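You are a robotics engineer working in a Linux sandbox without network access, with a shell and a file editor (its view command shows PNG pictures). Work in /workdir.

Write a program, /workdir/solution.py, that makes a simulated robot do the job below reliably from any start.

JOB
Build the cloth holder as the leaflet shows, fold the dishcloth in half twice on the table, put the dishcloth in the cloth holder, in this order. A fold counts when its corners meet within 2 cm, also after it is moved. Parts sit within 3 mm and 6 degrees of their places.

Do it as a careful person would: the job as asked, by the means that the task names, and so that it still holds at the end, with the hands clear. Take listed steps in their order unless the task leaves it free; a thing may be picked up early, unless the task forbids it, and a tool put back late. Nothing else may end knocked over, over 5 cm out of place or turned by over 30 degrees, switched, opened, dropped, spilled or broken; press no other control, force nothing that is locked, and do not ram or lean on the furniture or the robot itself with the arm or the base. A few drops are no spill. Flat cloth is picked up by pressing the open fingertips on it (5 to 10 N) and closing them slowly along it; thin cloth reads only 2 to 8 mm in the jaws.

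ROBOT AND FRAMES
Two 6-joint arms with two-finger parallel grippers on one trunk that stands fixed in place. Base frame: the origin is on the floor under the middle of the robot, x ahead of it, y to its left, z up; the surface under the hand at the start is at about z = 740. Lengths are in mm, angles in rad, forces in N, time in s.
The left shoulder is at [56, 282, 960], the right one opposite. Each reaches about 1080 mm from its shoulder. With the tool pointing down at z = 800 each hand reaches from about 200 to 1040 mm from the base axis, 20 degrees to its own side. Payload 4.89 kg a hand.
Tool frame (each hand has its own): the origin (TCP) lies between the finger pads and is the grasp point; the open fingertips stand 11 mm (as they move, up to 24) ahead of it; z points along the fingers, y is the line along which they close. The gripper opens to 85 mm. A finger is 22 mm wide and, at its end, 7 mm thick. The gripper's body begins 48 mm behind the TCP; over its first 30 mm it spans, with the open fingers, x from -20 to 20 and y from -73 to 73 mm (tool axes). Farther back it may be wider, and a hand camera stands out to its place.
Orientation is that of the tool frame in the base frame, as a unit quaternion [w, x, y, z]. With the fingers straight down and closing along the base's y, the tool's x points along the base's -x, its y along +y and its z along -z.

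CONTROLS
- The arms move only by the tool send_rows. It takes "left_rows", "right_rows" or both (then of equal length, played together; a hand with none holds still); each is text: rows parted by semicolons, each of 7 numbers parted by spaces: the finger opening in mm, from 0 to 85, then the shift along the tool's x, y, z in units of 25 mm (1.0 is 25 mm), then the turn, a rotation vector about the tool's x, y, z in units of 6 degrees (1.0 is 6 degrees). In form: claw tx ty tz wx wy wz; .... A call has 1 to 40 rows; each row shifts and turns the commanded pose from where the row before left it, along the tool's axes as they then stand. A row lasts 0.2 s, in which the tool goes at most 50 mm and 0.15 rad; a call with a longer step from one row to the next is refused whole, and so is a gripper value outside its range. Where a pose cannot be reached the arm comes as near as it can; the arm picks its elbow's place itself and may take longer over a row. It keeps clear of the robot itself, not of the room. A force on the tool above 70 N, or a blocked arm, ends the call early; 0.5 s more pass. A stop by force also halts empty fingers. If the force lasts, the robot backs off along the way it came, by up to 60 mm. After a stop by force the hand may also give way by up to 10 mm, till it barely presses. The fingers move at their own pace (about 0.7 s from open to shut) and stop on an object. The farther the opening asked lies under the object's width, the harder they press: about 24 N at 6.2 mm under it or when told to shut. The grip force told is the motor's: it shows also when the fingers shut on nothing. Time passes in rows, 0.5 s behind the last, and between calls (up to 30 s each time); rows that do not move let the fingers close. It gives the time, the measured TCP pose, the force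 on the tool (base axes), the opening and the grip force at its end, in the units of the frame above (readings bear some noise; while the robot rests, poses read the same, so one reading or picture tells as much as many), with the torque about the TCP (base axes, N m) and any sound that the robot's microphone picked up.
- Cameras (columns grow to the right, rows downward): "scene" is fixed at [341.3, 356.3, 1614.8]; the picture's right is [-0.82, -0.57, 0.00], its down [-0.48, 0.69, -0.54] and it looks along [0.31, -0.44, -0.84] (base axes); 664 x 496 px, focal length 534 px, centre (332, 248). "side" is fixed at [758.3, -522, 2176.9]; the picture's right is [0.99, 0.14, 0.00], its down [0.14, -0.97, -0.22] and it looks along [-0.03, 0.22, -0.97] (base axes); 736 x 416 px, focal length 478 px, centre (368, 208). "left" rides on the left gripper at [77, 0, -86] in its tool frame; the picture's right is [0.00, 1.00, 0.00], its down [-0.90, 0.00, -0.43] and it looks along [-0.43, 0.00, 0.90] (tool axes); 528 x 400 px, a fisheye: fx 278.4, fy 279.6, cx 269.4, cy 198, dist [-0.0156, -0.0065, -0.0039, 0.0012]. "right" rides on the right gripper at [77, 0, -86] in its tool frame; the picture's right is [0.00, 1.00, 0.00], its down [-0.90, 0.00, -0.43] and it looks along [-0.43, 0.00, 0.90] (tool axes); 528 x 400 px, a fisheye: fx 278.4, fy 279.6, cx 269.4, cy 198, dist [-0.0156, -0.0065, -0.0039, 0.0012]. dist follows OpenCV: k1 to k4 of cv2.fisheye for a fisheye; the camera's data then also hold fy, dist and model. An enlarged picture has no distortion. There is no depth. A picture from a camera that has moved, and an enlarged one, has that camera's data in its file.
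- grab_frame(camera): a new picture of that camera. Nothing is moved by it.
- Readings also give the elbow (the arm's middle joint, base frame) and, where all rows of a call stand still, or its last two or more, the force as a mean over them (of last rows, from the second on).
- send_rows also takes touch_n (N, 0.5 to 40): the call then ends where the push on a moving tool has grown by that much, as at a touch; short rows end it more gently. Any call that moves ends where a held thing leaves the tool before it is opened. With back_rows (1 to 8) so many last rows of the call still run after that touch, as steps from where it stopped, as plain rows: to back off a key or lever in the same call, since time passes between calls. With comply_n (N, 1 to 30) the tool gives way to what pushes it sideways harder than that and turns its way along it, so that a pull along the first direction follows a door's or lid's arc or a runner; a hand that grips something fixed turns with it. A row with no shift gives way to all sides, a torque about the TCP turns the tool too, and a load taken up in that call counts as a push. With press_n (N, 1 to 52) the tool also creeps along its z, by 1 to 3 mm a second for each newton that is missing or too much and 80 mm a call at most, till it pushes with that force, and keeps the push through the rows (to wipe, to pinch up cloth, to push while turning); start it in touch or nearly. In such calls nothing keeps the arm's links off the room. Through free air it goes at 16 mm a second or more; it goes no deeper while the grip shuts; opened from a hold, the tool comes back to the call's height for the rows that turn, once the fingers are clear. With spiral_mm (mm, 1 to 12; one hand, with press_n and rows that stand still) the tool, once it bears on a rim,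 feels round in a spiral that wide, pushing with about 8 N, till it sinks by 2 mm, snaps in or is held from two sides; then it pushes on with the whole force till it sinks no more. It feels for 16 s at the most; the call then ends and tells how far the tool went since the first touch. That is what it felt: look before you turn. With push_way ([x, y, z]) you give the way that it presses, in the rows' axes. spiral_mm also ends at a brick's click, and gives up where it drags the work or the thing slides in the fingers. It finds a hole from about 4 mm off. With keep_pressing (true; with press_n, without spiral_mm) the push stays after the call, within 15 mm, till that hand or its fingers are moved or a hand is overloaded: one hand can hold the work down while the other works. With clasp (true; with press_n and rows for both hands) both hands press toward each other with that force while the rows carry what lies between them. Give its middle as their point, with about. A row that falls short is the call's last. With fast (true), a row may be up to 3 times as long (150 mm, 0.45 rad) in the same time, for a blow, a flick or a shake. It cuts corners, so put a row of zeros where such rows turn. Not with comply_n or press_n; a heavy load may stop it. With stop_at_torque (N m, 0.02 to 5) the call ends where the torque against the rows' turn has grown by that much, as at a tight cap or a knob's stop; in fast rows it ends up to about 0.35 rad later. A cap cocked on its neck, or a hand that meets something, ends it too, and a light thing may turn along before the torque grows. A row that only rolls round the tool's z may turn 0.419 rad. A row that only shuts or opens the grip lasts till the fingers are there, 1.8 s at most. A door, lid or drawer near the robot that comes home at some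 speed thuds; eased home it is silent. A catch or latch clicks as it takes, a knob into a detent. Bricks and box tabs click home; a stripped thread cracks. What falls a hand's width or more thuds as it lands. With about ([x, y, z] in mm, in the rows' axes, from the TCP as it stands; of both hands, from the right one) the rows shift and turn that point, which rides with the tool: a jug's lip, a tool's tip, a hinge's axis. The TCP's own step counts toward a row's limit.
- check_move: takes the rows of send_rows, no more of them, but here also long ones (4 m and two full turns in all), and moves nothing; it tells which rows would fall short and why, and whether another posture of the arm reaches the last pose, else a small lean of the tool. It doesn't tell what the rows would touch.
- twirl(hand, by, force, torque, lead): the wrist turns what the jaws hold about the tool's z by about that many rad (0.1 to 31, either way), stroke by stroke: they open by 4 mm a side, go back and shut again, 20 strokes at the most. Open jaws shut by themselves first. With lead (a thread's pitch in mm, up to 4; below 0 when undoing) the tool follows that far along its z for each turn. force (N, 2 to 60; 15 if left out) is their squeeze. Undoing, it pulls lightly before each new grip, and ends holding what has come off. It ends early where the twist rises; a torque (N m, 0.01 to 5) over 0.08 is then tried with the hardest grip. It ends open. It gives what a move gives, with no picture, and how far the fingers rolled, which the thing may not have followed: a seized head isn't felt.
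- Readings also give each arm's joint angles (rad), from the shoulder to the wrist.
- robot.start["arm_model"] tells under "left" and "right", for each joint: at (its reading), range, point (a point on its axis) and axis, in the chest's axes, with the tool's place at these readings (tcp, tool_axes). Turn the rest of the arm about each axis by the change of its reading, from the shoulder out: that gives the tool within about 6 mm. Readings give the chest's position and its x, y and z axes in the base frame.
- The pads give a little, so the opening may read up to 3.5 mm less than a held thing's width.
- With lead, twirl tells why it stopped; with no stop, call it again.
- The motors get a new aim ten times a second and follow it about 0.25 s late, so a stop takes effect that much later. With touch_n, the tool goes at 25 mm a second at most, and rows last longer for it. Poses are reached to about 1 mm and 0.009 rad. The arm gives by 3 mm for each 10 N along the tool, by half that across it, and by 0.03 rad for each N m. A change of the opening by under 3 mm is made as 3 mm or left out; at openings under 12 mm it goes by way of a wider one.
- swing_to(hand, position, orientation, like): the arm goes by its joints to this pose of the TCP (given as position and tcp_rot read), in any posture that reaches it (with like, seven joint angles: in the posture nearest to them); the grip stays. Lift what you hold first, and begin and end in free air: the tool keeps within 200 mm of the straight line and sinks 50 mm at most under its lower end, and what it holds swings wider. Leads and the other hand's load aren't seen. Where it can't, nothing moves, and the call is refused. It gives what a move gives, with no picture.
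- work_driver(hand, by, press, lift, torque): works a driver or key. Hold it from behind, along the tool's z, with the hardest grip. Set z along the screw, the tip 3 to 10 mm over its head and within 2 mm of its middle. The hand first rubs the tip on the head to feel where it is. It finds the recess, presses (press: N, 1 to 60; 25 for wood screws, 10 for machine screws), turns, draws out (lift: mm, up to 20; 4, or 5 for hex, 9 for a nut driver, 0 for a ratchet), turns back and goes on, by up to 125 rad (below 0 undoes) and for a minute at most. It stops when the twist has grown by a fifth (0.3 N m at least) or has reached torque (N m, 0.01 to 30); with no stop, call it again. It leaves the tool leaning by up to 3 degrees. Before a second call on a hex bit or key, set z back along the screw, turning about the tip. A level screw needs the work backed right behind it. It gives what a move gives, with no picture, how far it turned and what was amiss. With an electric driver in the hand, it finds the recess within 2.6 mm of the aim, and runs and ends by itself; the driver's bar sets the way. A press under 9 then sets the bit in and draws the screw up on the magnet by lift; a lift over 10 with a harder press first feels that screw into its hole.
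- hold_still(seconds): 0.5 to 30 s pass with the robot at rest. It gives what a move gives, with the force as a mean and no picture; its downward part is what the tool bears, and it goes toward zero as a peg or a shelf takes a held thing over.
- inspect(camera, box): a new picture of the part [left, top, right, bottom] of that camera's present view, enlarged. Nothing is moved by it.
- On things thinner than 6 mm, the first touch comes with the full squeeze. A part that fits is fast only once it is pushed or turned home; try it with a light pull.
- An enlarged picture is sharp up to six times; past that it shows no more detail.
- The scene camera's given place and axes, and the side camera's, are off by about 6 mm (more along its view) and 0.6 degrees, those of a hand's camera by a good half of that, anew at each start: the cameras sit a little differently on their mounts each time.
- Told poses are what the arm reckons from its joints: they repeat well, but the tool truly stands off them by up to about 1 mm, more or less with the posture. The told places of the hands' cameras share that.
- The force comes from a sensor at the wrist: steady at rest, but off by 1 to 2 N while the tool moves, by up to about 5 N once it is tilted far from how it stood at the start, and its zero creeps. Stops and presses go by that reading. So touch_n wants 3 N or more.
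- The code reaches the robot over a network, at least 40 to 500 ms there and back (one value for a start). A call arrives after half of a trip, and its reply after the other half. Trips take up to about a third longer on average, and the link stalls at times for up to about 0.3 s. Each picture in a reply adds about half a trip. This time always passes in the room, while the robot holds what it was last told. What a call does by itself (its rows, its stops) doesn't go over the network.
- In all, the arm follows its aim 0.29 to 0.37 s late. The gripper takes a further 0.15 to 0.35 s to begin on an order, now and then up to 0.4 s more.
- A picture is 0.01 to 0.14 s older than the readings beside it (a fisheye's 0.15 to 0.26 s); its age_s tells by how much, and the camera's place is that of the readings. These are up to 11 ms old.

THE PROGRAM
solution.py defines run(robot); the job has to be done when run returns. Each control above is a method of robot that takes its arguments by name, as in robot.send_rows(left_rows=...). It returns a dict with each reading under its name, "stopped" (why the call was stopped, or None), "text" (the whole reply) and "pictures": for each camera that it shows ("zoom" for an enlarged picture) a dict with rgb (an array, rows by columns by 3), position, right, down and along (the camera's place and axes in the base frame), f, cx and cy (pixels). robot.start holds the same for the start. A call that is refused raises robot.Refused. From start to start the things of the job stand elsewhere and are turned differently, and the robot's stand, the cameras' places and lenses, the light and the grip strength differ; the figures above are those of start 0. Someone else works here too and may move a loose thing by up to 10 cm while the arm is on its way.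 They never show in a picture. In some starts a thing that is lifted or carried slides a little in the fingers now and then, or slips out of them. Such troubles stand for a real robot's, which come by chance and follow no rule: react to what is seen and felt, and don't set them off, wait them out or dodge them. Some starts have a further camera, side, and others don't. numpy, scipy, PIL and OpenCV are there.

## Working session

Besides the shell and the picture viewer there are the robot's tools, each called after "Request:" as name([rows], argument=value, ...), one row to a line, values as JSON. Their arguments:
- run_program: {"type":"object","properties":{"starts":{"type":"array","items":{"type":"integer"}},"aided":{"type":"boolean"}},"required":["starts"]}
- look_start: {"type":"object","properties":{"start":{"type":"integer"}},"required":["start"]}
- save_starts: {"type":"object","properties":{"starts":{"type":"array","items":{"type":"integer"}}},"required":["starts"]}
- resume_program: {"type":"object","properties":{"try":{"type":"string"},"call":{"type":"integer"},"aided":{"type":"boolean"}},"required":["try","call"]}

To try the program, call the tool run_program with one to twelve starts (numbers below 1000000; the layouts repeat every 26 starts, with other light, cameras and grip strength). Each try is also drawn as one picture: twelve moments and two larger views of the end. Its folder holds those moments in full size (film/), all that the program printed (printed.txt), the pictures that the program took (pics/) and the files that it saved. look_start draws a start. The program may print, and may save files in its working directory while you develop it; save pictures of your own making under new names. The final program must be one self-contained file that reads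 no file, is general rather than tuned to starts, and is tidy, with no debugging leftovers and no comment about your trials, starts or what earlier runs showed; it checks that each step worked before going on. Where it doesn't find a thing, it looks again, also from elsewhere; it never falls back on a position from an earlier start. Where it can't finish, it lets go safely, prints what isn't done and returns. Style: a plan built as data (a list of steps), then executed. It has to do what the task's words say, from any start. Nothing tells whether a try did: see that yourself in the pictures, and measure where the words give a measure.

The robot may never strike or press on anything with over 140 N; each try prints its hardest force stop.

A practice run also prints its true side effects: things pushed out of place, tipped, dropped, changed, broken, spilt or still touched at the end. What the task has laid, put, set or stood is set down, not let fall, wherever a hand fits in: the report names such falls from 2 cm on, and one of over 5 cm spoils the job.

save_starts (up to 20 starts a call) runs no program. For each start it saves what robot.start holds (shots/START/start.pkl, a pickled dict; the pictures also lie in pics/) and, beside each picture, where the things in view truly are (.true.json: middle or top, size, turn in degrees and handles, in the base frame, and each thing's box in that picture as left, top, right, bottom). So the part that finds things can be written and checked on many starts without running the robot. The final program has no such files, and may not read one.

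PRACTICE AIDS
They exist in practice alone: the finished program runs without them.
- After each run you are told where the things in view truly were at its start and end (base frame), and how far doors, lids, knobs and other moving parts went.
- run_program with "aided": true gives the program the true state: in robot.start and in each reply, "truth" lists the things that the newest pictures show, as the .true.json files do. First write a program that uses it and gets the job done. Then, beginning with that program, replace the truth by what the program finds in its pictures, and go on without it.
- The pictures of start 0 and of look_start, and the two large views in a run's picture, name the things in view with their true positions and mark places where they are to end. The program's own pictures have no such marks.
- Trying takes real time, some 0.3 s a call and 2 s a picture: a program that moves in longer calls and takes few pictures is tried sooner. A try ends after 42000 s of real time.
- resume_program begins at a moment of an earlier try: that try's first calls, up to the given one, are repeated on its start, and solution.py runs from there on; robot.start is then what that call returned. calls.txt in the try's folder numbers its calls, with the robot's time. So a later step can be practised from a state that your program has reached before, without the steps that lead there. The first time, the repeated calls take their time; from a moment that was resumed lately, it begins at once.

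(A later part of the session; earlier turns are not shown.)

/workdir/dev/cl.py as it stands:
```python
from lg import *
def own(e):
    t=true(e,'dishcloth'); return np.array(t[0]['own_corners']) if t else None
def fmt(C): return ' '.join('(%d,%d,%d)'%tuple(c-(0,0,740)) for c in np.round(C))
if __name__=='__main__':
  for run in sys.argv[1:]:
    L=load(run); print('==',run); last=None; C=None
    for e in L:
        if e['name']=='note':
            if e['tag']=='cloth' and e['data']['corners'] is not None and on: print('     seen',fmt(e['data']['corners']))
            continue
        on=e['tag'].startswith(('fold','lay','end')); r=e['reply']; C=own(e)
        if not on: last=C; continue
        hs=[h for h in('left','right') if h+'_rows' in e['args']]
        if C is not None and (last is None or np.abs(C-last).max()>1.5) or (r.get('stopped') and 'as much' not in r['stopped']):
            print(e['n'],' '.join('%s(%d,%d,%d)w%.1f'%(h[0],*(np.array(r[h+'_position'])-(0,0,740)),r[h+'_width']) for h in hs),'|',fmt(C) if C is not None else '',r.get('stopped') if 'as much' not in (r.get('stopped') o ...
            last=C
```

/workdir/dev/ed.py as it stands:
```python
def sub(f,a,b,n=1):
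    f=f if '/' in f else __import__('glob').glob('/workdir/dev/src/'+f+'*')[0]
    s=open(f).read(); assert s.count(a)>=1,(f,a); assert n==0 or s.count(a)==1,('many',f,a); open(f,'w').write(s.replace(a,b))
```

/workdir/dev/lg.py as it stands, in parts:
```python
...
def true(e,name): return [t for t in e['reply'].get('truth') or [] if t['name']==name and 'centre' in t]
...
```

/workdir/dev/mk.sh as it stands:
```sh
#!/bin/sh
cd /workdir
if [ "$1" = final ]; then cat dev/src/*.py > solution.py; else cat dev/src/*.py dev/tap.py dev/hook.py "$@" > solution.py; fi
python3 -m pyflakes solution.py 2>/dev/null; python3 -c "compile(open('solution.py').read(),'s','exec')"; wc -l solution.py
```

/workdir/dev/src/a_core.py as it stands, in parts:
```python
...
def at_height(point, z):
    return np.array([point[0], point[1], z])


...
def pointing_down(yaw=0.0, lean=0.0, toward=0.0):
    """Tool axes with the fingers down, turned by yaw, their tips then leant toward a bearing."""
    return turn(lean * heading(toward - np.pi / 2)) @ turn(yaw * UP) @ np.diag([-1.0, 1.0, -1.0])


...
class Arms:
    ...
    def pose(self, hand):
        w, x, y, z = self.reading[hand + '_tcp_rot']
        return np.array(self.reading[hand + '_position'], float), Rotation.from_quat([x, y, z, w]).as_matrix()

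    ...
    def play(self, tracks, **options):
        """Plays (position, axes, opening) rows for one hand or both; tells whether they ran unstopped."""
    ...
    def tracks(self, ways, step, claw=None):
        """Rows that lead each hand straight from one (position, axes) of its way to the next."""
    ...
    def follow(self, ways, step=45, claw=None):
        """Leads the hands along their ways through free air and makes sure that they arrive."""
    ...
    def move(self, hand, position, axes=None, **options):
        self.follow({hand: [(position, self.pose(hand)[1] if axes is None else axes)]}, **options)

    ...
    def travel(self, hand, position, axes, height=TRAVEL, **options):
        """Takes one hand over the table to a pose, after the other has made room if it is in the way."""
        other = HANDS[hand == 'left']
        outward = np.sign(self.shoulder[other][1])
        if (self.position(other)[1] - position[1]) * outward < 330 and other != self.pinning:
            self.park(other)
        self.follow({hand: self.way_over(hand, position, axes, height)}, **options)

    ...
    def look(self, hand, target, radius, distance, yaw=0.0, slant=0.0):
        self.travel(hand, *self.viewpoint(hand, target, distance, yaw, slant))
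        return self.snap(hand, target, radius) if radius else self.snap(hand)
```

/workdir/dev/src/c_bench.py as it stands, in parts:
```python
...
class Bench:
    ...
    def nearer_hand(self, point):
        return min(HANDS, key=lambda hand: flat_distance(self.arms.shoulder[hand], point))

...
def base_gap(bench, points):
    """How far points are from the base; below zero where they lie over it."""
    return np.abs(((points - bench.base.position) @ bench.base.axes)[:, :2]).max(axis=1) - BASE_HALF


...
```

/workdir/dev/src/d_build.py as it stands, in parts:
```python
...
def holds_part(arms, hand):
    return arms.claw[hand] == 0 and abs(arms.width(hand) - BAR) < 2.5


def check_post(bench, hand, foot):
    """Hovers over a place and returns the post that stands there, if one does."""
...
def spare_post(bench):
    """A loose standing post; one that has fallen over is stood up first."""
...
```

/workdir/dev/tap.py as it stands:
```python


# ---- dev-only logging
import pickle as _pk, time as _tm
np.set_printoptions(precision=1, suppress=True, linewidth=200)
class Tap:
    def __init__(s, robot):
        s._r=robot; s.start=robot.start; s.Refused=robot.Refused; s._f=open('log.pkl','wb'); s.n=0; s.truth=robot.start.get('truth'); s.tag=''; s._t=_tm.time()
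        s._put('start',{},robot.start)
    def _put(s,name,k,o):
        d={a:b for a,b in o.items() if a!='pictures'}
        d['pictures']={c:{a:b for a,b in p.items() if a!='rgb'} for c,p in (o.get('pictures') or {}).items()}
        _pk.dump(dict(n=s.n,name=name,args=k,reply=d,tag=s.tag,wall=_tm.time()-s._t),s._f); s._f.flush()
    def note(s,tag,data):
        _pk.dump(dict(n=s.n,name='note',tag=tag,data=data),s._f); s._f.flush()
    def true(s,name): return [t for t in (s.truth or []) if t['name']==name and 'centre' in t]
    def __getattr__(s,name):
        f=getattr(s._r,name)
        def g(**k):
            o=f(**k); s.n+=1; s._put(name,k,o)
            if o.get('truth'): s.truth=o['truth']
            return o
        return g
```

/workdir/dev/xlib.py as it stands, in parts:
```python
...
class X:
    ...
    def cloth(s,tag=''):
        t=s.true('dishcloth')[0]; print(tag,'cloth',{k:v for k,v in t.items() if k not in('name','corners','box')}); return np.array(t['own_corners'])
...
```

```bash
cd /workdir && cat dev/xlib.py dev/e16.py dev/hk.py dev/v.py dev/tile.py; ls runs/024_start43 runs/024_start43/film | head -50
```

```text
import numpy as np, cv2, time, pickle
from scipy.spatial.transform import Rotation as Rot
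np.set_printoptions(precision=1, suppress=True, linewidth=200)
DOWN=np.diag([-1.,1.,-1.])
def rz(a): return Rot.from_rotvec([0,0,a]).as_matrix()
def down(yaw=0., lean=0., toward=None):
    R=rz(yaw)@DOWN
    if lean:
        t=yaw if toward is None else toward
        R=Rot.from_rotvec(lean*np.array([np.sin(t),-np.cos(t),0])).as_matrix()@R
    return R
class X:
    def __init__(s,robot):
        s.r=robot; s.s=robot.start
        if 'left_position' not in s.s: s.s=robot.hold_still(seconds=0.5)
        s.claw={h:(85 if s.s[h+'_width']>80 else (0 if s.s[h+'_finger_force']>5 else s.s[h+'_width'])) for h in('left','right')}
    def pose(s,h):
        q=s.s[h+'_tcp_rot']; return np.array(s.s[h+'_position']),Rot.from_quat([*q[1:],q[0]]).as_matrix()
    def text(s,h,poses):
        p,R=s.pose(h); out=[]
        for q,Q,c in poses:
            out.append(' '.join('%.5f'%v for v in [c,*(R.T@(q-p)/25),*(Rot.from_matrix(R.T@Q).as_rotvec()/np.radians(6))])); p,R=q,Q
        s.claw[h]=poses[-1][2]
        return ';'.join(out)
    def send(s,tr,**k):
        n=len(next(iter(tr.values())))
        for i in range(0,n,40):
            s.s=s.r.send_rows(**{h+'_rows':s.text(h,t[i:i+40]) for h,t in tr.items()},**k)
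            if s.s['stopped']: break
        return s.s
    def line(s,a,b,n,c):
        w=Rot.from_matrix(a[1].T@b[1]).as_rotvec()
        return [(a[0]+(b[0]-a[0])*t,a[1]@Rot.from_rotvec(w*t).as_matrix(),c) for t in np.arange(1,n+1)/n]
    def steps(s,a,b,step): return int(max(1,np.ceil(np.linalg.norm(b[0]-a[0])/step),np.ceil(Rot.from_matrix(a[1].T@b[1]).magnitude()/0.14)))
    def multi(s,ways,step=40,claw=None,**k):
        cur={h:s.pose(h) for h in ways}; tr={h:[] for h in ways}
        for i in range(len(next(iter(ways.values())))):
            nx={h:(np.array(w[i][0],float),cur[h][1] if w[i][1] is None else w[i][1]) for h,w in ways.items()}
            n=max(s.steps(cur[h],nx[h],step) for h in ways)
            for h in ways: tr[h]+=s.line(cur[h],nx[h],n,s.claw[h] if claw is None else claw)
            cur=nx
        return s.send(tr,**k)
    def go(s,h,p,R=None,**k): return s.multi({h:[(p,R)]},**k)
    def by(s,h,d,**k): return s.go(h,s.pose(h)[0]+d,**k)
    def grip(s,hs,cs,**k):
        if isinstance(hs,str): hs=[hs]
        return s.send({h:[(*s.pose(h),c) for c in cs] for h in hs},**k)
    def true(s,name): return [t for t in s.s['truth'] if t['name']==name and 'centre' in t]
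    def show(s,h,tag=''):
        print(tag,'t',s.s['time_s'],h,s.s[h+'_position'],'F',s.s[h+'_wrist_force'],'w',s.s[h+'_width'],s.s[h+'_finger_force'],[ (k,v) for k,v in s.s.items() if not k.startswith(('stopped in','left_','right_','chest','left joints','right joints')) and k not in('text','truth','pictures','time_s','stopped','arm_model')])
    def cloth(s,tag=''):
        t=s.true('dishcloth')[0]; print(tag,'cloth',{k:v for k,v in t.items() if k not in('name','corners','box')}); return np.array(t['own_corners'])
    def zoom(s,cam,P,r):
        c=s.cams[cam] if hasattr(s,'cams') and cam in s.cams else None
        if c is None:
            c=s.r.start['pictures'].get(cam) or s.r.grab_frame(camera=cam)['pictures'][cam]
            s.cams={**getattr(s,'cams',{}),cam:c}
        d=np.array(P)-c['position']; z=d@c['along']; u=c['cx']+c['f']*(d@c['right'])/z; v=c['cy']+c['f']*(d@c['down'])/z; q=c['f']*r/z
        H,W=c['rgb'].shape[:2]
        return s.r.inspect(camera=cam,box=[int(max(0,u-q)),int(max(0,v-q*.75)),int(min(W,u+q)),int(min(H,v+q*.75))])
def run(robot):
    x=X(robot); t0=time.time()
    def st(tag):
        C=np.array(x.true('dishcloth')[0]['own_corners']); b=x.true('cloth holder')[0]; Q=rz(np.radians(b['yaw']+90))
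        print(tag,'corner',C[0],'local',(C[0]-b['centre'])@Q,b['centre'],b['yaw'],b['tilt'],'F',x.s['right_wrist_force'],x.s['right_width'],x.s['stopped'] if 'stopped' in x.s else ''); return C,np.array(b['centre']),Q
    C,c,Q=st('start')
    x.go('left',[430,690,1000],down(0))
    k=C[0]*[1,1,0]+[0,0,740+24]
    x.go('right',k+[0,-50,45],down(np.pi/2,.5,np.pi/2)); robot.inspect(camera='right',box=[200,100,340,210])
    p=k+[16,-42,0]
    x.multi({'right':[(p+[0,0,60],down(np.pi/2)),(p+[0,0,5],down(np.pi/2))]},claw=46)
    x.grip('right',[46]*4+list(np.linspace(46,0,8))+[0,0],press_n=7); st('grip')
    for d in ([14,-35,35],[10,-20,55],[8,-5,65],[8,0,75],[8,0,85],[8,0,100],[16,-60,50],[16,-65,5]):
        x.go('right',k+d,step=8); st(d)
    x.grip('right',[46]); x.by('right',[0,0,100]); st('end')
from lg import *
from cl import own
for e in load(sys.argv[1]):
    if e['name']!='send_rows' or not int(sys.argv[2])<=e['n']<=int(sys.argv[3]): continue
    r=e['reply']; b=true(e,'cloth holder'); C=own(e)
    if b and C is not None and (np.linalg.norm(r['left_wrist_force'])>6 or 'keep_pressing' in e['args']):
        b=b[0]; Q=Rotation.from_rotvec([0,0,np.radians(b['yaw']+90)]).as_matrix()
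        print(e['n'],np.int32(r['left_position']),r['left_width'],np.int32(r['left_wrist_force']),'R',np.int32(r['right_position']),np.int32(r['right_wrist_force']),np.int32(b['centre'][:2]),b['yaw']+90,np.int32((C[0]-b['centre'])@Q),np.int32(C[1]))
import sys,glob; sys.path.insert(0,'/workdir/dev')
from lg import *
from tile import tile
for f in sorted(glob.glob('/workdir/dev/src/*.py')): exec(compile(open(f).read(),f,'exec'))
import time
def draw(v,parts,k=2):
    im=cv2.resize(np.clip(v.rgb,0,255).astype(np.uint8)[...,::-1],None,fx=k,fy=k)
    for p in parts:
        e=p.edges((v.eye-p.position)@p.axes); u,w=v.pixels(v.local(p.position+e[:,:3]@p.axes.T))
        for a,b in zip(u,w):
            if abs(a)<5000 and abs(b)<5000: cv2.circle(im,(int(a*k),int(b*k)),1,(0,0,255),-1)
    return im
def nearest(e,name,P): return min(true(e,name),key=lambda t:np.linalg.norm(t['centre']-P))
import sys,cv2,numpy as np,os
def tile(files,out,cols=3,w=None):
    ims=[cv2.imread(f) if isinstance(f,str) else f for f in files]
    if w: ims=[cv2.resize(i,(w,int(i.shape[0]*w/i.shape[1])),interpolation=cv2.INTER_AREA) for i in ims]
    H=max(i.shape[0] for i in ims);W=max(i.shape[1] for i in ims)
    rows=(len(ims)+cols-1)//cols
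    o=np.zeros((rows*H,cols*W,3),np.uint8)
    for k,i in enumerate(ims):
        i=i.copy()
        if isinstance(files[k],str): cv2.putText(i,os.path.basename(files[k])[:-4],(3,14),0,.45,(0,255,255),1)
        o[k//cols*H:k//cols*H+i.shape[0],k%cols*W:k%cols*W+i.shape[1]]=i
    cv2.imwrite(out,o)
if __name__=='__main__':
    tile(sys.argv[4:],sys.argv[1],int(sys.argv[2]),int(sys.argv[3]))
runs/024_start43:
calls.txt
film
film.png
log.pkl
pics
printed.txt
solution.py

runs/024_start43/film:
00_0s.png
01_25s.png
02_59s.png
03_86s.png
04_114s.png
05_151s.png
06_207s.png
07_260s.png
08_329s.png
09_412s.png
10_542s.png
11_664s.png
```

View /workdir/start0/pics/000_scene.png

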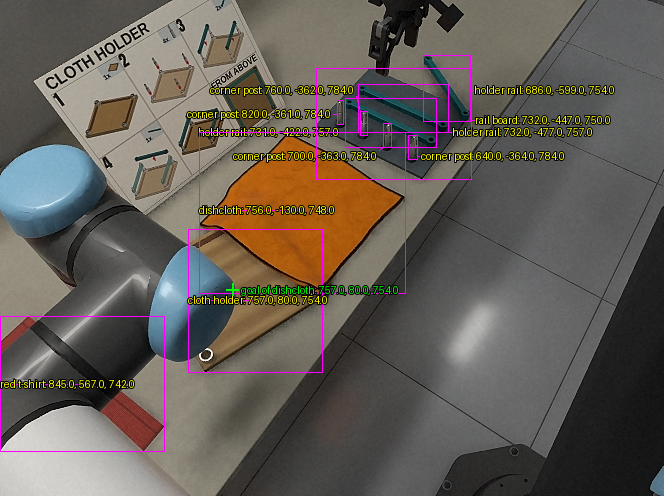

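```bash
cd /workdir/dev && python3 cl.py 024_start43 024_start2 024_start44 | cut -c1-200; for r in 43 2 44 48 29 40; do echo == $r; head -c 1500 ../runs/024_start$r/printed.txt; done
```

```text
== 024_start43
     seen (649,28,5) (647,-276,5) (955,-285,5) (960,22,5)
270 r(639,-140,20)w70.3 | (594,10,3) (596,-293,5) (900,-294,3) (898,6,3) 
     seen (592,10,5) (594,-295,5) (904,-296,5) (901,8,5)
276 l(883,-11,27)w7.3 r(885,-273,27)w8.1 | (614,10,3) (616,-292,5) (890,-294,3) (886,4,5) 
277 l(630,-19,36)w3.9 r(648,-276,39)w4.5 | (616,10,3) (616,-292,5) (663,-296,20) (641,0,24) 
278 l(630,-19,36)w30.0 r(649,-277,38)w30.5 | (614,10,3) (616,-292,5) (664,-282,39) (621,-3,34) 
279 l(576,-20,104)w30.0 r(595,-276,104)w30.5 | (614,10,3) (616,-292,4) (617,-296,14) (611,1,13) 
     seen (611,1,14) (617,-297,14) (772,-303,14) (767,6,14)
285 r(684,-15,29)w9.2 | (636,17,21) (613,-273,4) (614,-276,14) (629,4,48) 
286 r(683,-236,46)w6.4 | (620,-216,39) (614,-272,4) (614,-276,12) (624,-273,29) 
287 r(683,-235,46)w34.7 | (623,-266,30) (614,-272,4) (614,-276,11) (621,-275,18) 
288 r(684,-288,112)w34.7 | (620,-267,23) (614,-272,3) (614,-276,9) (618,-275,15) 
     seen (622,-121,25) (618,-269,25) (766,-262,25) (763,-126,25)
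     seen (621,-121,25) (618,-268,25) (765,-263,25) (761,-126,25)
296 r(642,-129,30)w71.1 | (573,-202,19) (570,-207,-7) (568,-211,1) (571,-210,8) 
297 r(683,-128,235)w70.8 | (571,-202,17) (570,-207,-9) (568,-211,-1) (570,-210,6) 
     seen (571,-56,25) (569,-201,25) (718,-195,25) (712,-59,25)
303 l(588,-147,27)w70.0 | (572,-202,18) (571,-206,-11) (568,-211,-2) (571,-210,5) 
304 l(587,-147,27)w14.8 | (586,-203,45) (575,-193,-4) (571,-201,5) (571,-204,18) 
305 l(812,161,219)w14.8 | (812,106,240) (800,114,189) (796,107,197) (799,103,209) 
306 l(689,163,46)w14.8 | (688,108,65) (677,116,17) (673,110,24) (674,106,36) 
307 l(703,162,59)w50.4 | (679,110,56) (676,116,19) (672,110,23) (673,108,37) 
308 l(653,164,91)w50.4 | (664,112,34) (672,106,17) (668,101,22) (668,101,28) 
== 024_start2
     seen (488,49,5) (451,-253,5) (758,-274,5) (741,30,5)
216 r(516,-109,20)w68.0 | (489,45,3) (452,-251,5) (754,-275,3) (738,25,3) 
218 r(446,-129,19)w70.5 | (403,22,3) (405,-279,5) (708,-278,3) (705,19,3) 
     seen (399,21,5) (403,-280,5) (710,-278,5) (707,22,5)
224 l(689,-2,26)w6.8 r(693,-255,27)w7.2 | (420,22,3) (424,-280,5) (696,-278,3) (691,17,6) 
225 l(436,-7,38)w6.0 r(457,-261,39)w4.0 | (420,22,3) (424,-280,5) (472,-283,21) (449,13,22) 
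226 l(436,-7,38)w30.0 r(457,-261,39)w30.0 | (420,22,3) (424,-280,5) (472,-273,39) (427,8,36) 
227 l(385,-9,104)w30.0 r(403,-262,103)w30.0 | (420,22,3) (424,-280,4) (427,-285,14) (415,11,13) 
     seen (413,13,14) (427,-284,14) (579,-287,14) (570,20,14)
233 r(486,0,29)w9.6 | (440,35,11) (422,-259,4) (426,-264,14) (432,21,31) 
234 r(490,-221,45)w8.1 | (436,-185,38) (422,-260,4) (425,-264,13) (436,-243,48) 
235 r(490,-221,45)w35.2 | (431,-191,49) (422,-260,4) (425,-264,12) (430,-257,24) 
236 r(495,-273,111)w35.2 | (433,-250,23) (422,-260,3) (425,-264,9) (428,-258,15) 
     seen (427,-106,25) (429,-253,25) (576,-241,25) (571,-108,25)
     seen (427,-107,25) (429,-253,25) (577,-243,25) (571,-109,25)
244 r(449,-119,31)w70.5 | (383,-189,23) (374,-198,0) (376,-203,8) (379,-197,14) 
     seen (379,-45,25) (380,-191,25) (527,-181,25) (523,-49,25)
252 l(384,-137,21)w13.7 | (378,-186,28) (369,-193,8) (372,-200,16) (375,-195,21) 
253 l(612,172,232)w8.8 | (612,124,247) (584,133,209) (586,121,210) (598,116,228) 
254 l(608,170,220)w8.8 | (608,122,234) (579,132,197) (581,120,198) (594,114,217) 
255 l(486,174,46)w8.8 | (485,126,59) (474,120,24) (475,111,33) (473,118,42) 
256 l(501,173,60)w50.8 | (482,124,51) (474,118,26) (476,110,35) (473,117,42) 
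257 l(450,175,92)w50.8 | (471,125,35) (473,117,17) (473,110,23) (469,115,27) 
== 024_start44
     seen (531,-12,5) (499,-312,5) (805,-327,5) (795,-23,5)
204 r(494,-182,20)w70.6 | (453,-30,3) (455,-332,5) (758,-330,3) (754,-33,3) 
     seen (450,-31,5) (452,-334,5) (759,-332,5) (757,-32,5)
211 l(740,-56,27)w4.0 r(741,-308,27)w7.9 | (469,-30,3) (472,-333,5) (745,-330,3) (741,-35,6) 
212 l(487,-60,39)w4.0 r(506,-316,39)w4.0 | (469,-30,3) (472,-333,5) (521,-337,20) (499,-39,24) 
213 l(487,-60,39)w29.9 r(506,-316,38)w29.9 | (469,-30,3) (472,-333,5) (491,-332,46) (477,-45,38) 
214 l(434,-61,103)w29.9 r(454,-315,104)w29.9 | (469,-30,3) (472,-333,4) (475,-338,13) (464,-41,13) 
     seen (464,-41,14) (475,-339,14) (628,-340,14) (620,-34,14)
220 r(535,-54,29)w7.9 | (487,-24,20) (470,-313,4) (472,-318,13) (480,-36,43) 
221 r(540,-277,45)w6.1 | (482,-260,47) (471,-310,4) (473,-315,12) (480,-308,44) 
222 r(540,-277,45)w35.3 | (477,-255,48) (471,-310,4) (473,-315,11) (478,-317,23) 
223 r(541,-330,112)w35.3 | (479,-306,24) (471,-310,3) (472,-315,9) (474,-318,14) 
     seen (477,-159,25) (476,-307,25) (624,-297,25) (615,-167,25)
     seen (477,-159,25) (476,-307,25) (625,-298,25) (614,-167,25)
231 r(496,-170,30)w70.6 | (428,-244,21) (422,-247,-2) (422,-253,5) (424,-256,10) 
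232 r(538,-170,235)w69.8 | (426,-244,21) (421,-247,-3) (422,-253,4) (424,-256,10) 
     seen (425,-97,25) (424,-244,25) (574,-236,25) (563,-105,25)
239 l(442,-189,28)w11.9 | (437,-241,49) (420,-229,3) (417,-239,18) (425,-254,34) 
240 l(657,117,219)w11.5 | (654,67,242) (635,78,194) (634,67,208) (645,51,226) 
241 l(534,120,46)w11.5 | (529,69,67) (514,79,19) (510,71,32) (518,55,52) 
242 l(548,120,60)w49.7 | (521,70,65) (514,78,22) (510,69,34) (511,62,45) 
243 l(499,120,92)w49.7 | (506,71,36) (509,66,17) (508,59,22) (507,55,28) 
== 43
put on the right rail: a move was stopped in row 5 (right hand): the held thing left the tool; the commanded pose is now the measured one
put on the right rail: a move was stopped in row 6 (right hand): the held thing left the tool; the commanded pose is now the measured one
wall 1021
== 2
slide the base clear of the dishcloth: a move was stopped in row 3 (right hand): the held thing left the tool; the commanded pose is now the measured one
wall 1061
== 44
wall 994
== 48
put on the left rail: the rail was moved
put on the back rail: the rail is no longer where it was seen
put on the back rail: a move was stopped in row 8 (right hand): the held thing left the tool; the commanded pose is now the measured one
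put on the back rail: a move was stopped in row 6 (right hand): the held thing left the tool; the commanded pose is now the measured one
put on the back rail: a move was stopped in row 7 (left hand): the held thing left the tool; the commanded pose is now the measured one
Not done: put on the back rail; fold the dishcloth in half; fold it in half again; lay it into the holder
wall 570
== 29
set the back left post: no post stands in the socket
set the back left post: the post was not gripped
set the back left post: no post stands in the socket
set the back left post: no post stands in the socket
Not done: set the back left post; set the front left post; set the back right post; set the front right post; put on the left rail; put on the right rail; put on the back rail; fold the dishcloth in half; fold it in half again; lay it into the holder
wall 416
== 40
slide the base clear of the dishcloth: the base does not come to its place
letting go: a move was stopped in row 4 (right hand): the held thing left the tool; the commanded pose is now the measured one
slide the base clear of the dishcloth: the base does not come to its place
letting go: a move was stopped in row 4 (right hand): the held thing left the tool; the commanded pose is now the measured one
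slide the base clear of the dishcloth: a move was stopped in row 3 (right hand): the held thing left the tool; the commanded pose is now the measured one
slide the base clear of the dishcloth: the dishcloth hung on to the base
Not done: slide the base clear of the dishcloth; calibrate the left camera; calibrate the right camera; set the back left post; set the front left post; set the back right post; set the front right post; put on the left rail; put on the right rail; put on the back rail; fold the dishcloth in half; fold it in half again; lay it into the holder
wall 1974
```

```bash
cd /workdir/dev && python3 sm.py 024_start43 024_start48 024_start29 | cut -c1-330; nproc; free -g | head -2
```

```text
== 024_start43
:0@0 ththin:1@2 thdish:7@9 lecame:34@110 ricame:42@123 lepost:49@136 lepost:78@192 ripost:106@248 ripost:134@309 lerail:149@342 rirail:177@416 barail:226@523 inhalf:264@624 haagai:283@749 thhold:291@844 end:311@1021
holder [(12, [813, 207], 8), (21, [769, 186], 1), (29, [769, 183], 1), (30, [757, 183], -1)]
spirals [] maxF (8, 285)
  find_base              n17 sup 0.27 0.50 err med [-0.1 -0.9  0. ] max [4.8 6.7 0. ]
  calibrate              n2 sup 0.87 0.87 err med [ 0.1 -0.1  0. ] max [0.1 0.7 0. ]
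  find_standing_posts    n19 sup 0.23 0.75 err med [-0.  -0.2  0.4] max [ 29.7 113.    5.3]
  check_post             n11 sup 0.75 0.92 err med [ 0.  -0.1  0. ] max [0.9 1.4 0. ]
  sight_socket           n7 sup 0.80 0.90 err med [0.1 0.2 0. ] max [0.8 1.3 0. ]
  loose_rails            n18 sup 0.37 0.78 err med [-0.3 -0.5 -1.3] max [51.  60.   8.9]
  pick_rail              n8 sup 0.81 0.86 err med [ 0.3  0.3 -1.2] max [1.3 0.8 2.3]
  sight_held_rail        n4 sup 0.91 0.95 err med [-0.4 -0.8 -6. ] max [0.5 1.2 6.3]
  fit_rail               n3 sup 0.64 0.78 err med [-0.8 -0.7 -1.2] max [1.5 1.5 3.2]
== 024_start48
:0@0 ththin:1@2 thdish:7@11 lecame:16@49 ricame:24@63 lepost:31@76 lepost:61@133 ripost:89@191 ripost:118@250 lerail:133@286 rirail:168@382 barail:195@462 end:243@570
holder [(12, [757, 301], -1)]
spirals [] maxF (4, 164)
  find_base              n9 sup 0.37 0.51 err med [-0.1 -0.   0. ] max [3.3 3.5 0. ]
  calibrate              n2 sup 0.86 0.86 err med [0. 0. 0.] max [0.2 0.4 0. ]
  find_standing_posts    n22 sup 0.25 0.69 err med [-0.4  0.8 -1.1] max [ 17.  113.5   7.3]
  check_post             n11 sup 0.79 0.90 err med [0.2 0.4 0. ] max [0.5 1.  0. ]
  sight_socket           n7 sup 0.80 0.83 err med [-0.2  0.2  0. ] max [0.5 0.8 0. ]
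  loose_rails            n22 sup 0.35 0.81 err med [-0.1  0.3 -1.9] max [ 9.1 70.2 11.5]
  pick_rail              n9 sup 0.06 0.94 err med [-0.3  0.1 -1.6] max [28.8 11.3  2.7]
  sight_held_rail        n2 sup 1.00 1.00 err med [ 0.1  0.4 -5.7] max [0.2 0.6 5.7]
  fit_rail               n2 sup 0.66 0.69 err med [-0.1  1.  -1.8] max [0.5 2.5 2.1]
== 024_start29
:0@0 ththin:1@2 thdish:4@6 lecame:29@186 ricame:38@201 lepost:45@215 end:122@416
holder [(12, [562, 317], -15), (13, [546, 346], -5), (19, [546, 344], -5), (20, [545, 335], -2), (60, [539, 329], -1), (93, [532, 325], -1), (116, [524, 322], 1)]
spirals [(59, 4), (60, 8), (93, 4), (116, 4)] maxF (26, 22)
  find_base              n7 sup 0.53 0.86 err med [-2.2 -2.9  0. ] max [2.9 3.4 0. ]
  calibrate              n2 sup 0.85 0.86 err med [-0.3  0.2  0. ] max [0.5 0.7 0. ]
  find_standing_posts    n18 sup 0.21 0.78 err med [ 0.1 -0.1 -1.3] max [ 15.3 164.1   9.7]
  check_post             n7 sup 0.58 0.96 err med [0.  0.1 0. ] max [ 5.   0.8 14. ]
  sight_socket           n5 sup 0.05 0.89 err med [-1.   0.6  0. ] max [3.1 8.4 0. ]
2
               total        used        free      shared  buff/cache   available
Mem:               3           0           3           0           0           3
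```

```bash
cd /workdir/dev && python3 lg.py 024_start48 130 250 | grep -v "as much" | cut -c1-260; echo; python3 lg.py 024_start43 177 226 | grep -v "as much"| cut -c1-260
```

```text
137 put on the left ra send 272.8 r[ 774.2 -313.5  812.4] w31.6 F[-0.3  0.2  0.5] | rail[766, -305, 757] y-90.0 t0 
148 put on the left ra send 293.9 r[759.4  49.8 795.5] w14.0 F[-0.2 -0.4  0. ] | rail[779, 50, 777] y-90.0 t0 
149 put on the left ra send 296.6 r[758.3  49.4 770.5] w14.0 F[ 0.  -0.4  2.8] | rail[778, 49, 752] y-90.0 t0 
158 put on the left ra send 319.1 l[757.1  49.4 864.5] w14.0 F[ 0.1  0.1 -0.6] | rail[777, 50, 846] y-90.0 t0 
159 put on the left ra send 321.9 l[ 789.1  301.7 1047. ] w14.0 F[ 0.1 -0.7 -0.1] | rail[809, 302, 1029] y-90.0 t0 
160 put on the left ra insp None  | rail[809, 301, 1029] y-90.0 t0 
161 put on the left ra send 325.5 l[739.5 405.6 870.2] w14.0 F[ 0.6 -0.1 -0.5] | rail[760, 405, 852] y-91.0 t0 
162 put on the left ra insp None  | rail[759, 405, 852] y-91.0 t0 
163 put on the left ra send 327.1 l[738.6 405.4 857.8] w14.0 F[0.3 0.  0.2] | rail[759, 405, 840] y-92.0 t2 
164 put on the left ra send 330.6 l[739.1 405.2 822. ] w14.0 F[-0.2  0.4  3.6] | post[655, 408, 788] y-90.0 t1 rail[760, 405, 804] y-91.0 t2 
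165 put on the left ra send 332.0 l[739.  405.1 820.6] w32.0 F[0.1 0.1 0.8] | rail[759, 405, 801] y-91.0 t0 
173 put on the right r send 347.7 r[ 775.7 -368.6  775.2] w14.0 F[-0.3 -0.2  0.1] | rail[795, -369, 757] y-90.0 t0 
174 put on the right r send 351.3 l[428.4 692.9 962.1] w32.0 F[ 0.5 -0.5  0. ] | rail[795, -368, 757] y-90.0 t0 
175 put on the right r send 355.1 r[758.9  49.9 794.1] w14.0 F[-0.3 -0.2 -0.5] | rail[779, 50, 774] y-90.0 t1 
177 put on the right r send 359.5 r[759.3  49.6 771.1] w32.0 F[-0.3 -0.4 -0.3] | rail[779, 50, 752] y-90.0 t0 
185 put on the right r send 380.3 l[759.5  49.8 864.7] w14.0 F[ 0.4 -0.3 -0.5] | rail[779, 50, 845] y-90.0 t0 
186 put on the right r send 383.1 l[ 788.5  303.  1044.7] w14.0 F[ 0.4  0.3 -0.3] | rail[808, 303, 1025] y-90.0 t0 
188 put on the right r send 386.5 l[734.6 196.5 870.5] w14.0 F[ 0.5  0.1 -0.5] | rail[754, 196, 851] y-92.0 t0 
190 put on the right r send 388.1 l[733.7 197.  859.1] w14.0 F[0.2 0.5 0. ] | rail[754, 197, 840] y-92.0 t2 
191 put on the right r send 391.5 l[733.6 196.6 822.9] w14.0 F[0.3 0.6 3.4] | post[650, 200, 788] y-75.0 t1 rail[754, 197, 804] y-92.0 t2 
192 put on the right r send 393.1 l[734.  197.  821.5] w32.0 F[0.3 0.1 0.7] | rail[754, 197, 801] y-92.0 t0 
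204 put on the back ra send 418.4 r[ 739.1 -529.7  770.6] w14.0 F[-0.1 -0.8  2.6] | rail[741, -509, 754] y173.0 t3 
206 put on the back ra send 424.2 r[ 735.  -361.5  814.6] w0.0 F[ 0.7 -0.7 -0.1] | rail[739, -414, 757] y175.0 t0 {'stopped': 'stopped in row 8 (right hand): the held thing left the tool; the commanded pose is now the measured one'}
216 put on the back ra send 444.4 r[ 736.4 -433.6  775.3] w14.0 F[-0.6 -0.6 -0.1] | rail[738, -414, 757] y175.0 t0 
217 put on the back ra send 446.2 r[ 733.5 -320.8  814.5] w0.0 F[-0.1 -0.3 -0.4] | rail[737, -378, 757] y175.0 t0 {'stopped': 'stopped in row 6 (right hand): the held thing left the tool; the commanded pose is now the measured one'}
227 put on the back ra send 466.8 r[ 734.4 -398.4  774.7] w14.0 F[-0.1  0.   0.2] | rail[736, -378, 757] y175.0 t0 
228 put on the back ra send 470.6 r[728.  -20.2 794.1] w14.0 F[-0.2 -0.1  0.1] | rail[728, 0, 776] y180.0 t0 
229 put on the back ra send 473.2 r[728.8 -21.3 769.9] w14.0 F[ 0.6 -0.6  1.2] | rail[729, -1, 752] y180.0 t0 
237 put on the back ra send 493.0 l[729.4  18.7 771.1] w14.0 F[0.1 0.2 0. ] | rail[730, -1, 752] y-180.0 t0 
238 put on the back ra send 494.9 l[729.4  19.1 865. ] w14.0 F[ 0.3  0.2 -0.4] | rail[730, -1, 846] y-180.0 t0 
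239 put on the back ra send 498.6 l[ 789.8  302.8 1044.2] w14.0 F[ 0.1 -0.5 -0.3] | rail[810, 303, 1025] y-90.0 t1 
241 put on the back ra send 501.1 l[822.  309.5 966.5] w0.0 F[ 0.3  0.1 -0.4] | rail[828, 296, 761] y-118.0 t0 {'stopped': 'stopped in row 7 (left hand): the held thing left the tool; the commanded pose is now the measured one', 'heard': 'thud'}

182 put on the right r send 354.3 r[ 771.9 -466.5  776.6] w14.0 F[0.1 0.3 0.4] | rail[792, -468, 757] y-95.0 t0 
184 put on the right r send 359.9 r[ 768.8 -381.3  815.5] w0.0 F[ 0.4 -0.3  0.4] | rail[791, -456, 757] y-95.0 t0 {'stopped': 'stopped in row 5 (right hand): the held thing left the tool; the commanded pose is now the measured one'}
194 put on the right r send 378.8 r[ 772.7 -453.2  775.8] w14.0 F[ 0.4 -0.3  0. ] | rail[791, -455, 757] y-95.0 t0 
195 put on the right r send 380.5 r[ 768.3 -338.1  815.1] w0.0 F[ 0.1 -0.4  0.2] | rail[790, -418, 757] y-95.0 t0 {'stopped': 'stopped in row 6 (right hand): the held thing left the tool; the commanded pose is now the measured one'}
206 put on the right r send 402.1 r[758.5 -60.  793.7] w14.0 F[ 0.5 -0.3  0.1] | rail[778, -60, 774] y-90.0 t0 
216 put on the right r send 426.8 l[757.3 -60.9 864.7] w14.0 F[-0.2  0.5 -1.1] | rail[778, -60, 847] y-90.0 t0 
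217 put on the right r send 429.5 l[ 789.4  184.1 1044.4] w14.0 F[-0.1  0.6 -1. ] | rail[810, 185, 1026] y-90.0 t0 
219 put on the right r send 432.8 l[736.2  77.9 869.9] w14.0 F[ 0.1  0.4 -0.5] | rail[757, 78, 852] y-91.0 t0 
221 put on the right r send 434.1 l[733.5  78.8 858.5] w14.0 F[-0.1  0.6 -0.6] | rail[755, 79, 841] y-91.0 t3 
222 put on the right r send 437.5 l[734.   78.6 822.4] w14.0 F[-0.7  0.6  2.4] | post[651, 81, 788] y-96.0 t1 rail[756, 79, 805] y-91.0 t2 
223 put on the right r send 438.8 l[734.5  78.5 820.8] w31.9 F[ 0.   0.7 -0.2] | post[859, 77, 788] y-97.0 t0 rail[755, 79, 801] y-91.0 t0 
```

View /workdir/runs/024_start48/film.png

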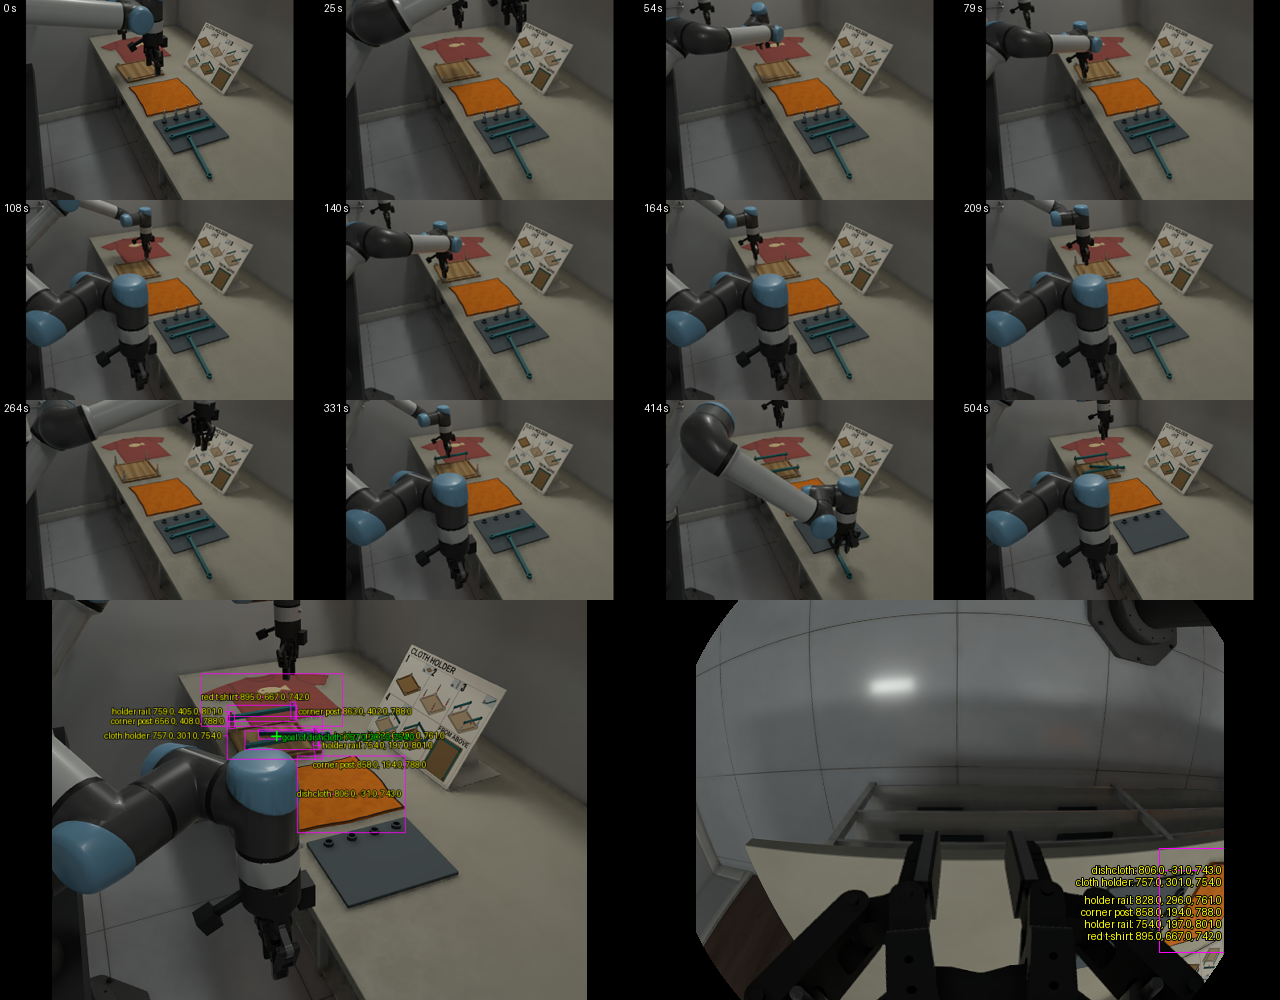

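```bash
cd /workdir/runs && grep -H -E "left the tool|no longer|was moved|lies on|not gripped|did not go" */printed.txt | cut -c1-170 | awk -F: '{print $1":"$2":"$3":"$4}' | uniq -c; ls -d */ | tr '\n' ' '
```

```text
      1 005_start16/printed.txt:  stopped: stopped in row 15 (right hand): the force on the tool changed by as much as was asked; the commanded pose now lies on the row's line, a
      1 005_start16/printed.txt:touch t 7.3 right [523.4, -250.1, 764.5] F [0.3, -0.2, 1.7] w 50.3 0.3 [('stopped in row 15 (right hand)', "the force on the tool changed by as mu::
      1 006_start16/printed.txt:  stopped: stopped in row 7 (left hand): the force on the tool changed by as much as was asked; the commanded pose now lies on the row's line, as 
      1 006_start16/printed.txt:touch t 5.9 left [794.3, -2.9, 767.5] F [-1.2, -0.2, 2.5] w 36.4 0.4 [('stopped in row 7 (left hand)', "the force on the tool changed by as much a::
      1 006_start16/printed.txt:  stopped: stopped in row 8 (right hand): the force on the tool changed by as much as was asked; the commanded pose now lies on the row's line, as
      1 006_start16/printed.txt:touch t 8.1 right [792.7, -260.9, 766.2] F [-0.4, 0.0, 2.2] w 36.4 0.4 [('stopped in row 8 (right hand)', "the force on the tool changed by as muc::
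      1 006_start2/printed.txt:  stopped: stopped in row 8 (left hand): the force on the tool changed by as much as was asked; the commanded pose now lies on the row's line, as f
      1 006_start2/printed.txt:touch t 6.0 left [737.6, -3.8, 764.6] F [-0.2, 0.2, 2.2] w 50.4 0.2 [('stopped in row 8 (left hand)', "the force on the tool changed by as much as ::
      1 006_start2/printed.txt:  stopped: stopped in row 8 (right hand): the force on the tool changed by as much as was asked; the commanded pose now lies on the row's line, as 
      1 006_start2/printed.txt:touch t 8.4 right [734.9, -261.5, 764.9] F [0.5, -0.2, 1.6] w 50.4 0.3 [('stopped in row 8 (right hand)', "the force on the tool changed by as much::
      1 007_start16/printed.txt:  stopped: stopped in row 11 (right hand): the force on the tool changed by as much as was asked; the commanded pose now lies on the row's line, a
      1 007_start16/printed.txt:touch t 42.2 right [587.9, 10.8, 767.0] F [-0.3, 0.1, 2.2] w 49.6 0.3 [('stopped in row 11 (right hand)', "the force on the tool changed by as muc::
      1 008_start2/printed.txt:  stopped: stopped in row 5 (right hand): the force on the tool changed by as much as was asked; the commanded pose now lies on the row's line, as 
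      1 008_start2/printed.txt:touch t 42.7 right [540.2, 18.7, 784.8] F [-0.2, -0.1, -0.6] w 40.0 0.1 [('stopped in row 5 (right hand)', "the force on the tool changed by as muc::
      1 009_start16/printed.txt:  stopped: stopped in row 16 (left hand): the force on the tool changed by as much as was asked; the commanded pose now lies on the row's line, as
      1 009_start16/printed.txt:touch t 73.0 left [585.1, -127.6, 772.4] F [-0.6, -0.3, 3.9] w 60.0 0.4 [('stopped in row 16 (left hand)', "the force on the tool changed by as mu::
      1 010_start16/printed.txt:  stopped: stopped in row 13 (left hand): the force on the tool changed by as much as was asked; the commanded pose now lies on the row's line, as
      1 010_start16/printed.txt:touch t 73.2 left [571.3, -246.5, 772.5] F [-1.1, -0.5, 3.4] w 60.0 0.7 [('stopped in row 13 (left hand)', "the force on the tool changed by as mu::
      1 011_start16/printed.txt:  stopped: stopped in row 9 (left hand): the force on the tool changed by as much as was asked; the commanded pose now lies on the row's line, as 
      1 011_start16/printed.txt:touch t 72.0 left [590.8, -189.2, 772.4] F [-0.4, 0.6, 3.6] w 70.0 1.0 [('stopped in row 9 (left hand)', "the force on the tool changed by as much::
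      1 017_start43/printed.txt:62 railcarry a move was stopped: stopped in row 5 (right hand): the held thing left the tool; the commanded pose is now the measured one
      1 017_start49/printed.txt:22 carry a move was stopped: stopped in row 5 (right hand): the held thing left the tool; the commanded pose is now the measured one
      2 019_start2/printed.txt:fold the dishcloth in half: a move was stopped in row 3 (right hand): the held thing left the tool; the commanded pose is now the measured one
      1 019_start2/printed.txt:fold the dishcloth in half: a move was stopped in row 3 (left hand): the held thing left the tool; the commanded pose is now the measured one
      1 019_start43/printed.txt:slide the base clear of the dishcloth: a move was stopped in row 16 (left hand): the held thing left the tool; the commanded pose is now the measu
      1 019_start43/printed.txt:fold the dishcloth in half: a move was stopped in row 4 (right hand): the held thing left the tool; the commanded pose is now the measured one
      1 021_start40/printed.txt:calibrate the right camera: a move was stopped in row 3 (right hand): the held thing left the tool; the commanded pose is now the measured one
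      1 021_start43/printed.txt:slide the base clear of the dishcloth: a move was stopped in row 14 (left hand): the held thing left the tool; the commanded pose is now the measu
      1 021_start43/printed.txt:slide the base clear of the dishcloth: a move was stopped in row 10 (left hand): the held thing left the tool; the commanded pose is now the measu
      1 021_start47/printed.txt:calibrate the right camera: a move was stopped in row 3 (right hand): the held thing left the tool; the commanded pose is now the measured one
      1 023_start40/printed.txt:[-30, 15, 20] corner [496. -15. 758.] local [-116.3 -110.8    4. ] [589.0, 116.0, 754.0] -79.0 0 F [-0.2, -1.1, -0.4] 0.0 stopped in row 4 (left h::
      1 024_start2/printed.txt:slide the base clear of the dishcloth: a move was stopped in row 3 (right hand): the held thing left the tool; the commanded pose is now the measur
      1 024_start29/printed.txt:set the back left post: the post was not gripped:
      2 024_start40/printed.txt:letting go: a move was stopped in row 4 (right hand): the held thing left the tool; the commanded pose is now the measured one
      1 024_start40/printed.txt:slide the base clear of the dishcloth: a move was stopped in row 3 (right hand): the held thing left the tool; the commanded pose is now the measu
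      1 024_start43/printed.txt:put on the right rail: a move was stopped in row 5 (right hand): the held thing left the tool; the commanded pose is now the measured one
      1 024_start43/printed.txt:put on the right rail: a move was stopped in row 6 (right hand): the held thing left the tool; the commanded pose is now the measured one
      1 024_start48/printed.txt:put on the left rail: the rail was moved:
      1 024_start48/printed.txt:put on the back rail: the rail is no longer where it was seen:
      1 024_start48/printed.txt:put on the back rail: a move was stopped in row 8 (right hand): the held thing left the tool; the commanded pose is now the measured one
      1 024_start48/printed.txt:put on the back rail: a move was stopped in row 6 (right hand): the held thing left the tool; the commanded pose is now the measured one
      1 024_start48/printed.txt:put on the back rail: a move was stopped in row 7 (left hand): the held thing left the tool; the commanded pose is now the measured one
003_start1/ 004_start21/ 005_start16/ 006_start16/ 006_start2/ 007_start16/ 008_start2/ 009_start16/ 010_start16/ 011_start16/ 012_start16/ 013_start16/ 014_start16/ 015_start16/ 016_start20/ 016_start29/ 016_start3/ 016_start46/ 017_start26/ 017_start33/ 017_start35/ 017_start40/ 017_start43/ 017_start44/ 017_start45/ 017_start49/ 018_start26/ 018_start45/ 019_start2/ 019_start26/ 019_start40/ 019_start43/ 020_start16/ 020_start2/ 021_start2/ 021_start40/ 021_start43/ 021_start47/ 022_start47/ 023_start40/ 023_start44/ 024_start2/ 024_start29/ 024_start40/ 024_start43/ 024_start44/ 024_start48/ 025_start14/ 025_start40/ 
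```

```bash
cd /workdir/runs && tail -20 017_start49/printed.txt | cut -c1-250; cd ../dev; python3 lg.py 017_start49 15 40 | cut -c1-250 | grep -v "as much"; python3 lg.py 019_start43 0 400 | grep "left the" | cut -c1-250
```

```text
22 carry a move was stopped: stopped in row 5 (right hand): the held thing left the tool; the commanded pose is now the measured one
75 107.605473279953
22 carry send 32.0 r[ 561.8 -135.5  824.7] w0.0 F[-0.1  0.1 -0.8] | post[591, -158, 752] y133.0 t90 {'stopped': 'stopped in row 5 (right hand): the held thing left the tool; the commanded pose is now the measured one'}
23 carry send 33.5 r[ 561.9 -135.5  824.8] w40.0 F[ 0.1 -0.3 -0.3] | post[592, -159, 752] y133.0 t90 
30 carry send 42.8 r[624.7 -49.2 825.5] w14.0 F[ 0.1 -0.8  0.4] | post[625, -49, 816] y-90.0 t1 
32 carry send 44.3 r[626.3 -48.7 800.3] w14.0 F[0.2 0.7 0.2] | post[626, -49, 791] y-90.0 t0 
34 set send 47.9 r[626.2 -49.  785.4] w40.4 F[0.  0.5 0.5] | post[632, -49, 778] y-89.0 t9 
35 post send 50.6 r[ 645.5 -255.6  880.3] w40.4 F[0.4 0.3 0.3] | post[667, -53, 751] y-93.0 t91 
39 carry send 55.8 r[686.3 -89.1 824.4] w14.0 F[-0.1  0.   0.1] | post[686, -89, 814] y-90.0 t0 
12 slide the base cle send 20.8 l[650.3 289.8 780.1] w0.0 F[-0.2  0.3 -0.1] | holder[803, 207, 754] y-80.0 t0 t-shirt[895, 567, 742] yNone tNone {'stopped': 'stopped in row 16 (left hand): the held thing left the tool; the commanded pose is now the m
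53 fold the dishcloth send 111.5 l[876.2  -5.9 799.4] w5.6 F[ 1.2 -0.6 -0.8] r[ 880.6 -266.3  798.8] w0.0 F[ 0.3 -0.1  0.3] | dishcloth[766, -138, 745] yNone tNone {'stopped': 'stopped in row 4 (right hand): the held thing left the tool; the commande
```

```bash
cd /workdir/dev && cat > /tmp/p1.py <<'EOF'
from ed import sub
# posts
sub('d_','''    level = min((TABLE, BOARD, FLOOR), key=lambda z: abs(z - foot[2]))
''','''    level = FLOOR if base_gap(bench, foot) < 0 else BOARD if posts[0].position[2] > TABLE + 4 else TABLE
''')
sub('c_','''    return np.abs(((points - bench.base.position) @ bench.base.axes)[:, :2]).max(axis=1) - BASE_HALF''',
'''    return np.abs(((points - bench.base.position) @ bench.base.axes)[..., :2]).max(axis=-1) - BASE_HALF''')
sub('d_','''    for radius in (4, 8):
        if arms.position(hand)[2] > seat[2] + 2:
            arms.grip([hand], [0] * 3, press_n=12, spiral_mm=radius, push_way=list(-axes[2]))
    if arms.position(hand)[2] > seat[2] + 5 or not holds_part(arms, hand):
''','''    for radius in (4, 8):
        if arms.position(hand)[2] > seat[2] + 9:
            arms.grip([hand], [0] * 3, press_n=10, spiral_mm=radius, push_way=list(-axes[2]))
    if arms.position(hand)[2] > seat[2] + 9 or not holds_part(arms, hand):
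''')
# pin
sub('c_','''        bench.arms.grip(['right'], [80, 85])
''','''        bench.arms.rise('right')
''')
sub('a_','''    def grip(self, hands''','''    def rise(self, hand):
        """Lifts an open hand off whatever it bears on."""
        position, axes = self.pose(hand)
        way = {hand: [(at_height(position, TRAVEL), axes)]}
        if position[2] < TRAVEL - 5 and not self.play(self.tracks(way, 20)):
            self.follow(way, step=20)

    def grip(self, hands''')
sub('z_','''        if arms.position(hand)[2] < TRAVEL:
            arms.move(hand, at_height(arms.position(hand), TRAVEL), step=20)
''','''        arms.rise(hand)
''')
sub('z_','ATTEMPTS = 4','ATTEMPTS = 8')
EOF
python3 /tmp/p1.py 2>&1 || PYTHONPATH=. python3 /tmp/p1.py
cat > drop.py <<'EOF'

def scatter(bench):
    arms=bench.arms; rng=np.random.default_rng(int(bench.edge*1000))
    spare_post(bench); P=sorted(bench.posts,key=lambda p:p.position[0])[:4]; c=bench.cloth.middle
    goals=[bench.base.at(-50,-50), bench.base.at(-40,-155), c+(0,-60,0), P[3].position+(-60,-40,0)]
    if rng.random()<.5: goals[3]=np.array([bench.edge+260,bench.board[1]-190,0])
    for post,goal in zip(P,goals):
        post=check_post(bench,'right',post.position); grasp=post.at(0,0,POST_GRIP)
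        arms.move('right',grasp+52*UP,pointing_down()); arms.move('right',grasp,step=15); arms.grip(['right'],[20,0])
        arms.travel('right',at_height(goal,TABLE+95),pointing_down(0,0.3,rng.uniform(0,6.28)),TABLE+95 if goal is not goals[0] else TRAVEL)
        arms.grip(['right'],[40,40]); arms.rise('right')
    arms.robot.hold_still(seconds=1)
    for t in _T.true('corner post'):
        p=at_height(t['centre'],BOARD); h=bench.nearer_hand(p); print(t['centre'],t['yaw'],t['tilt'])
        _T.tag='far'; q=p+(*rng.uniform(-70,70,2),0); arms.look(h,q,.48*380,380); _T.note('place',q)
        _T.tag='near'; arms.look(h,p,60,220); _T.note('place',p)
PLAN[4:]=[('scatter',scatter),('set the back left post',lambda b:b.arms.robot.hold_still(seconds=.5))]
ATTEMPTS=2
EOF
./mk.sh dev/drop.py
```

```text
Traceback (most recent call last):
  File "/tmp/p1.py", line 1, in <module>
    from ed import sub
ModuleNotFoundError: No module named 'ed'
1355 solution.py
```

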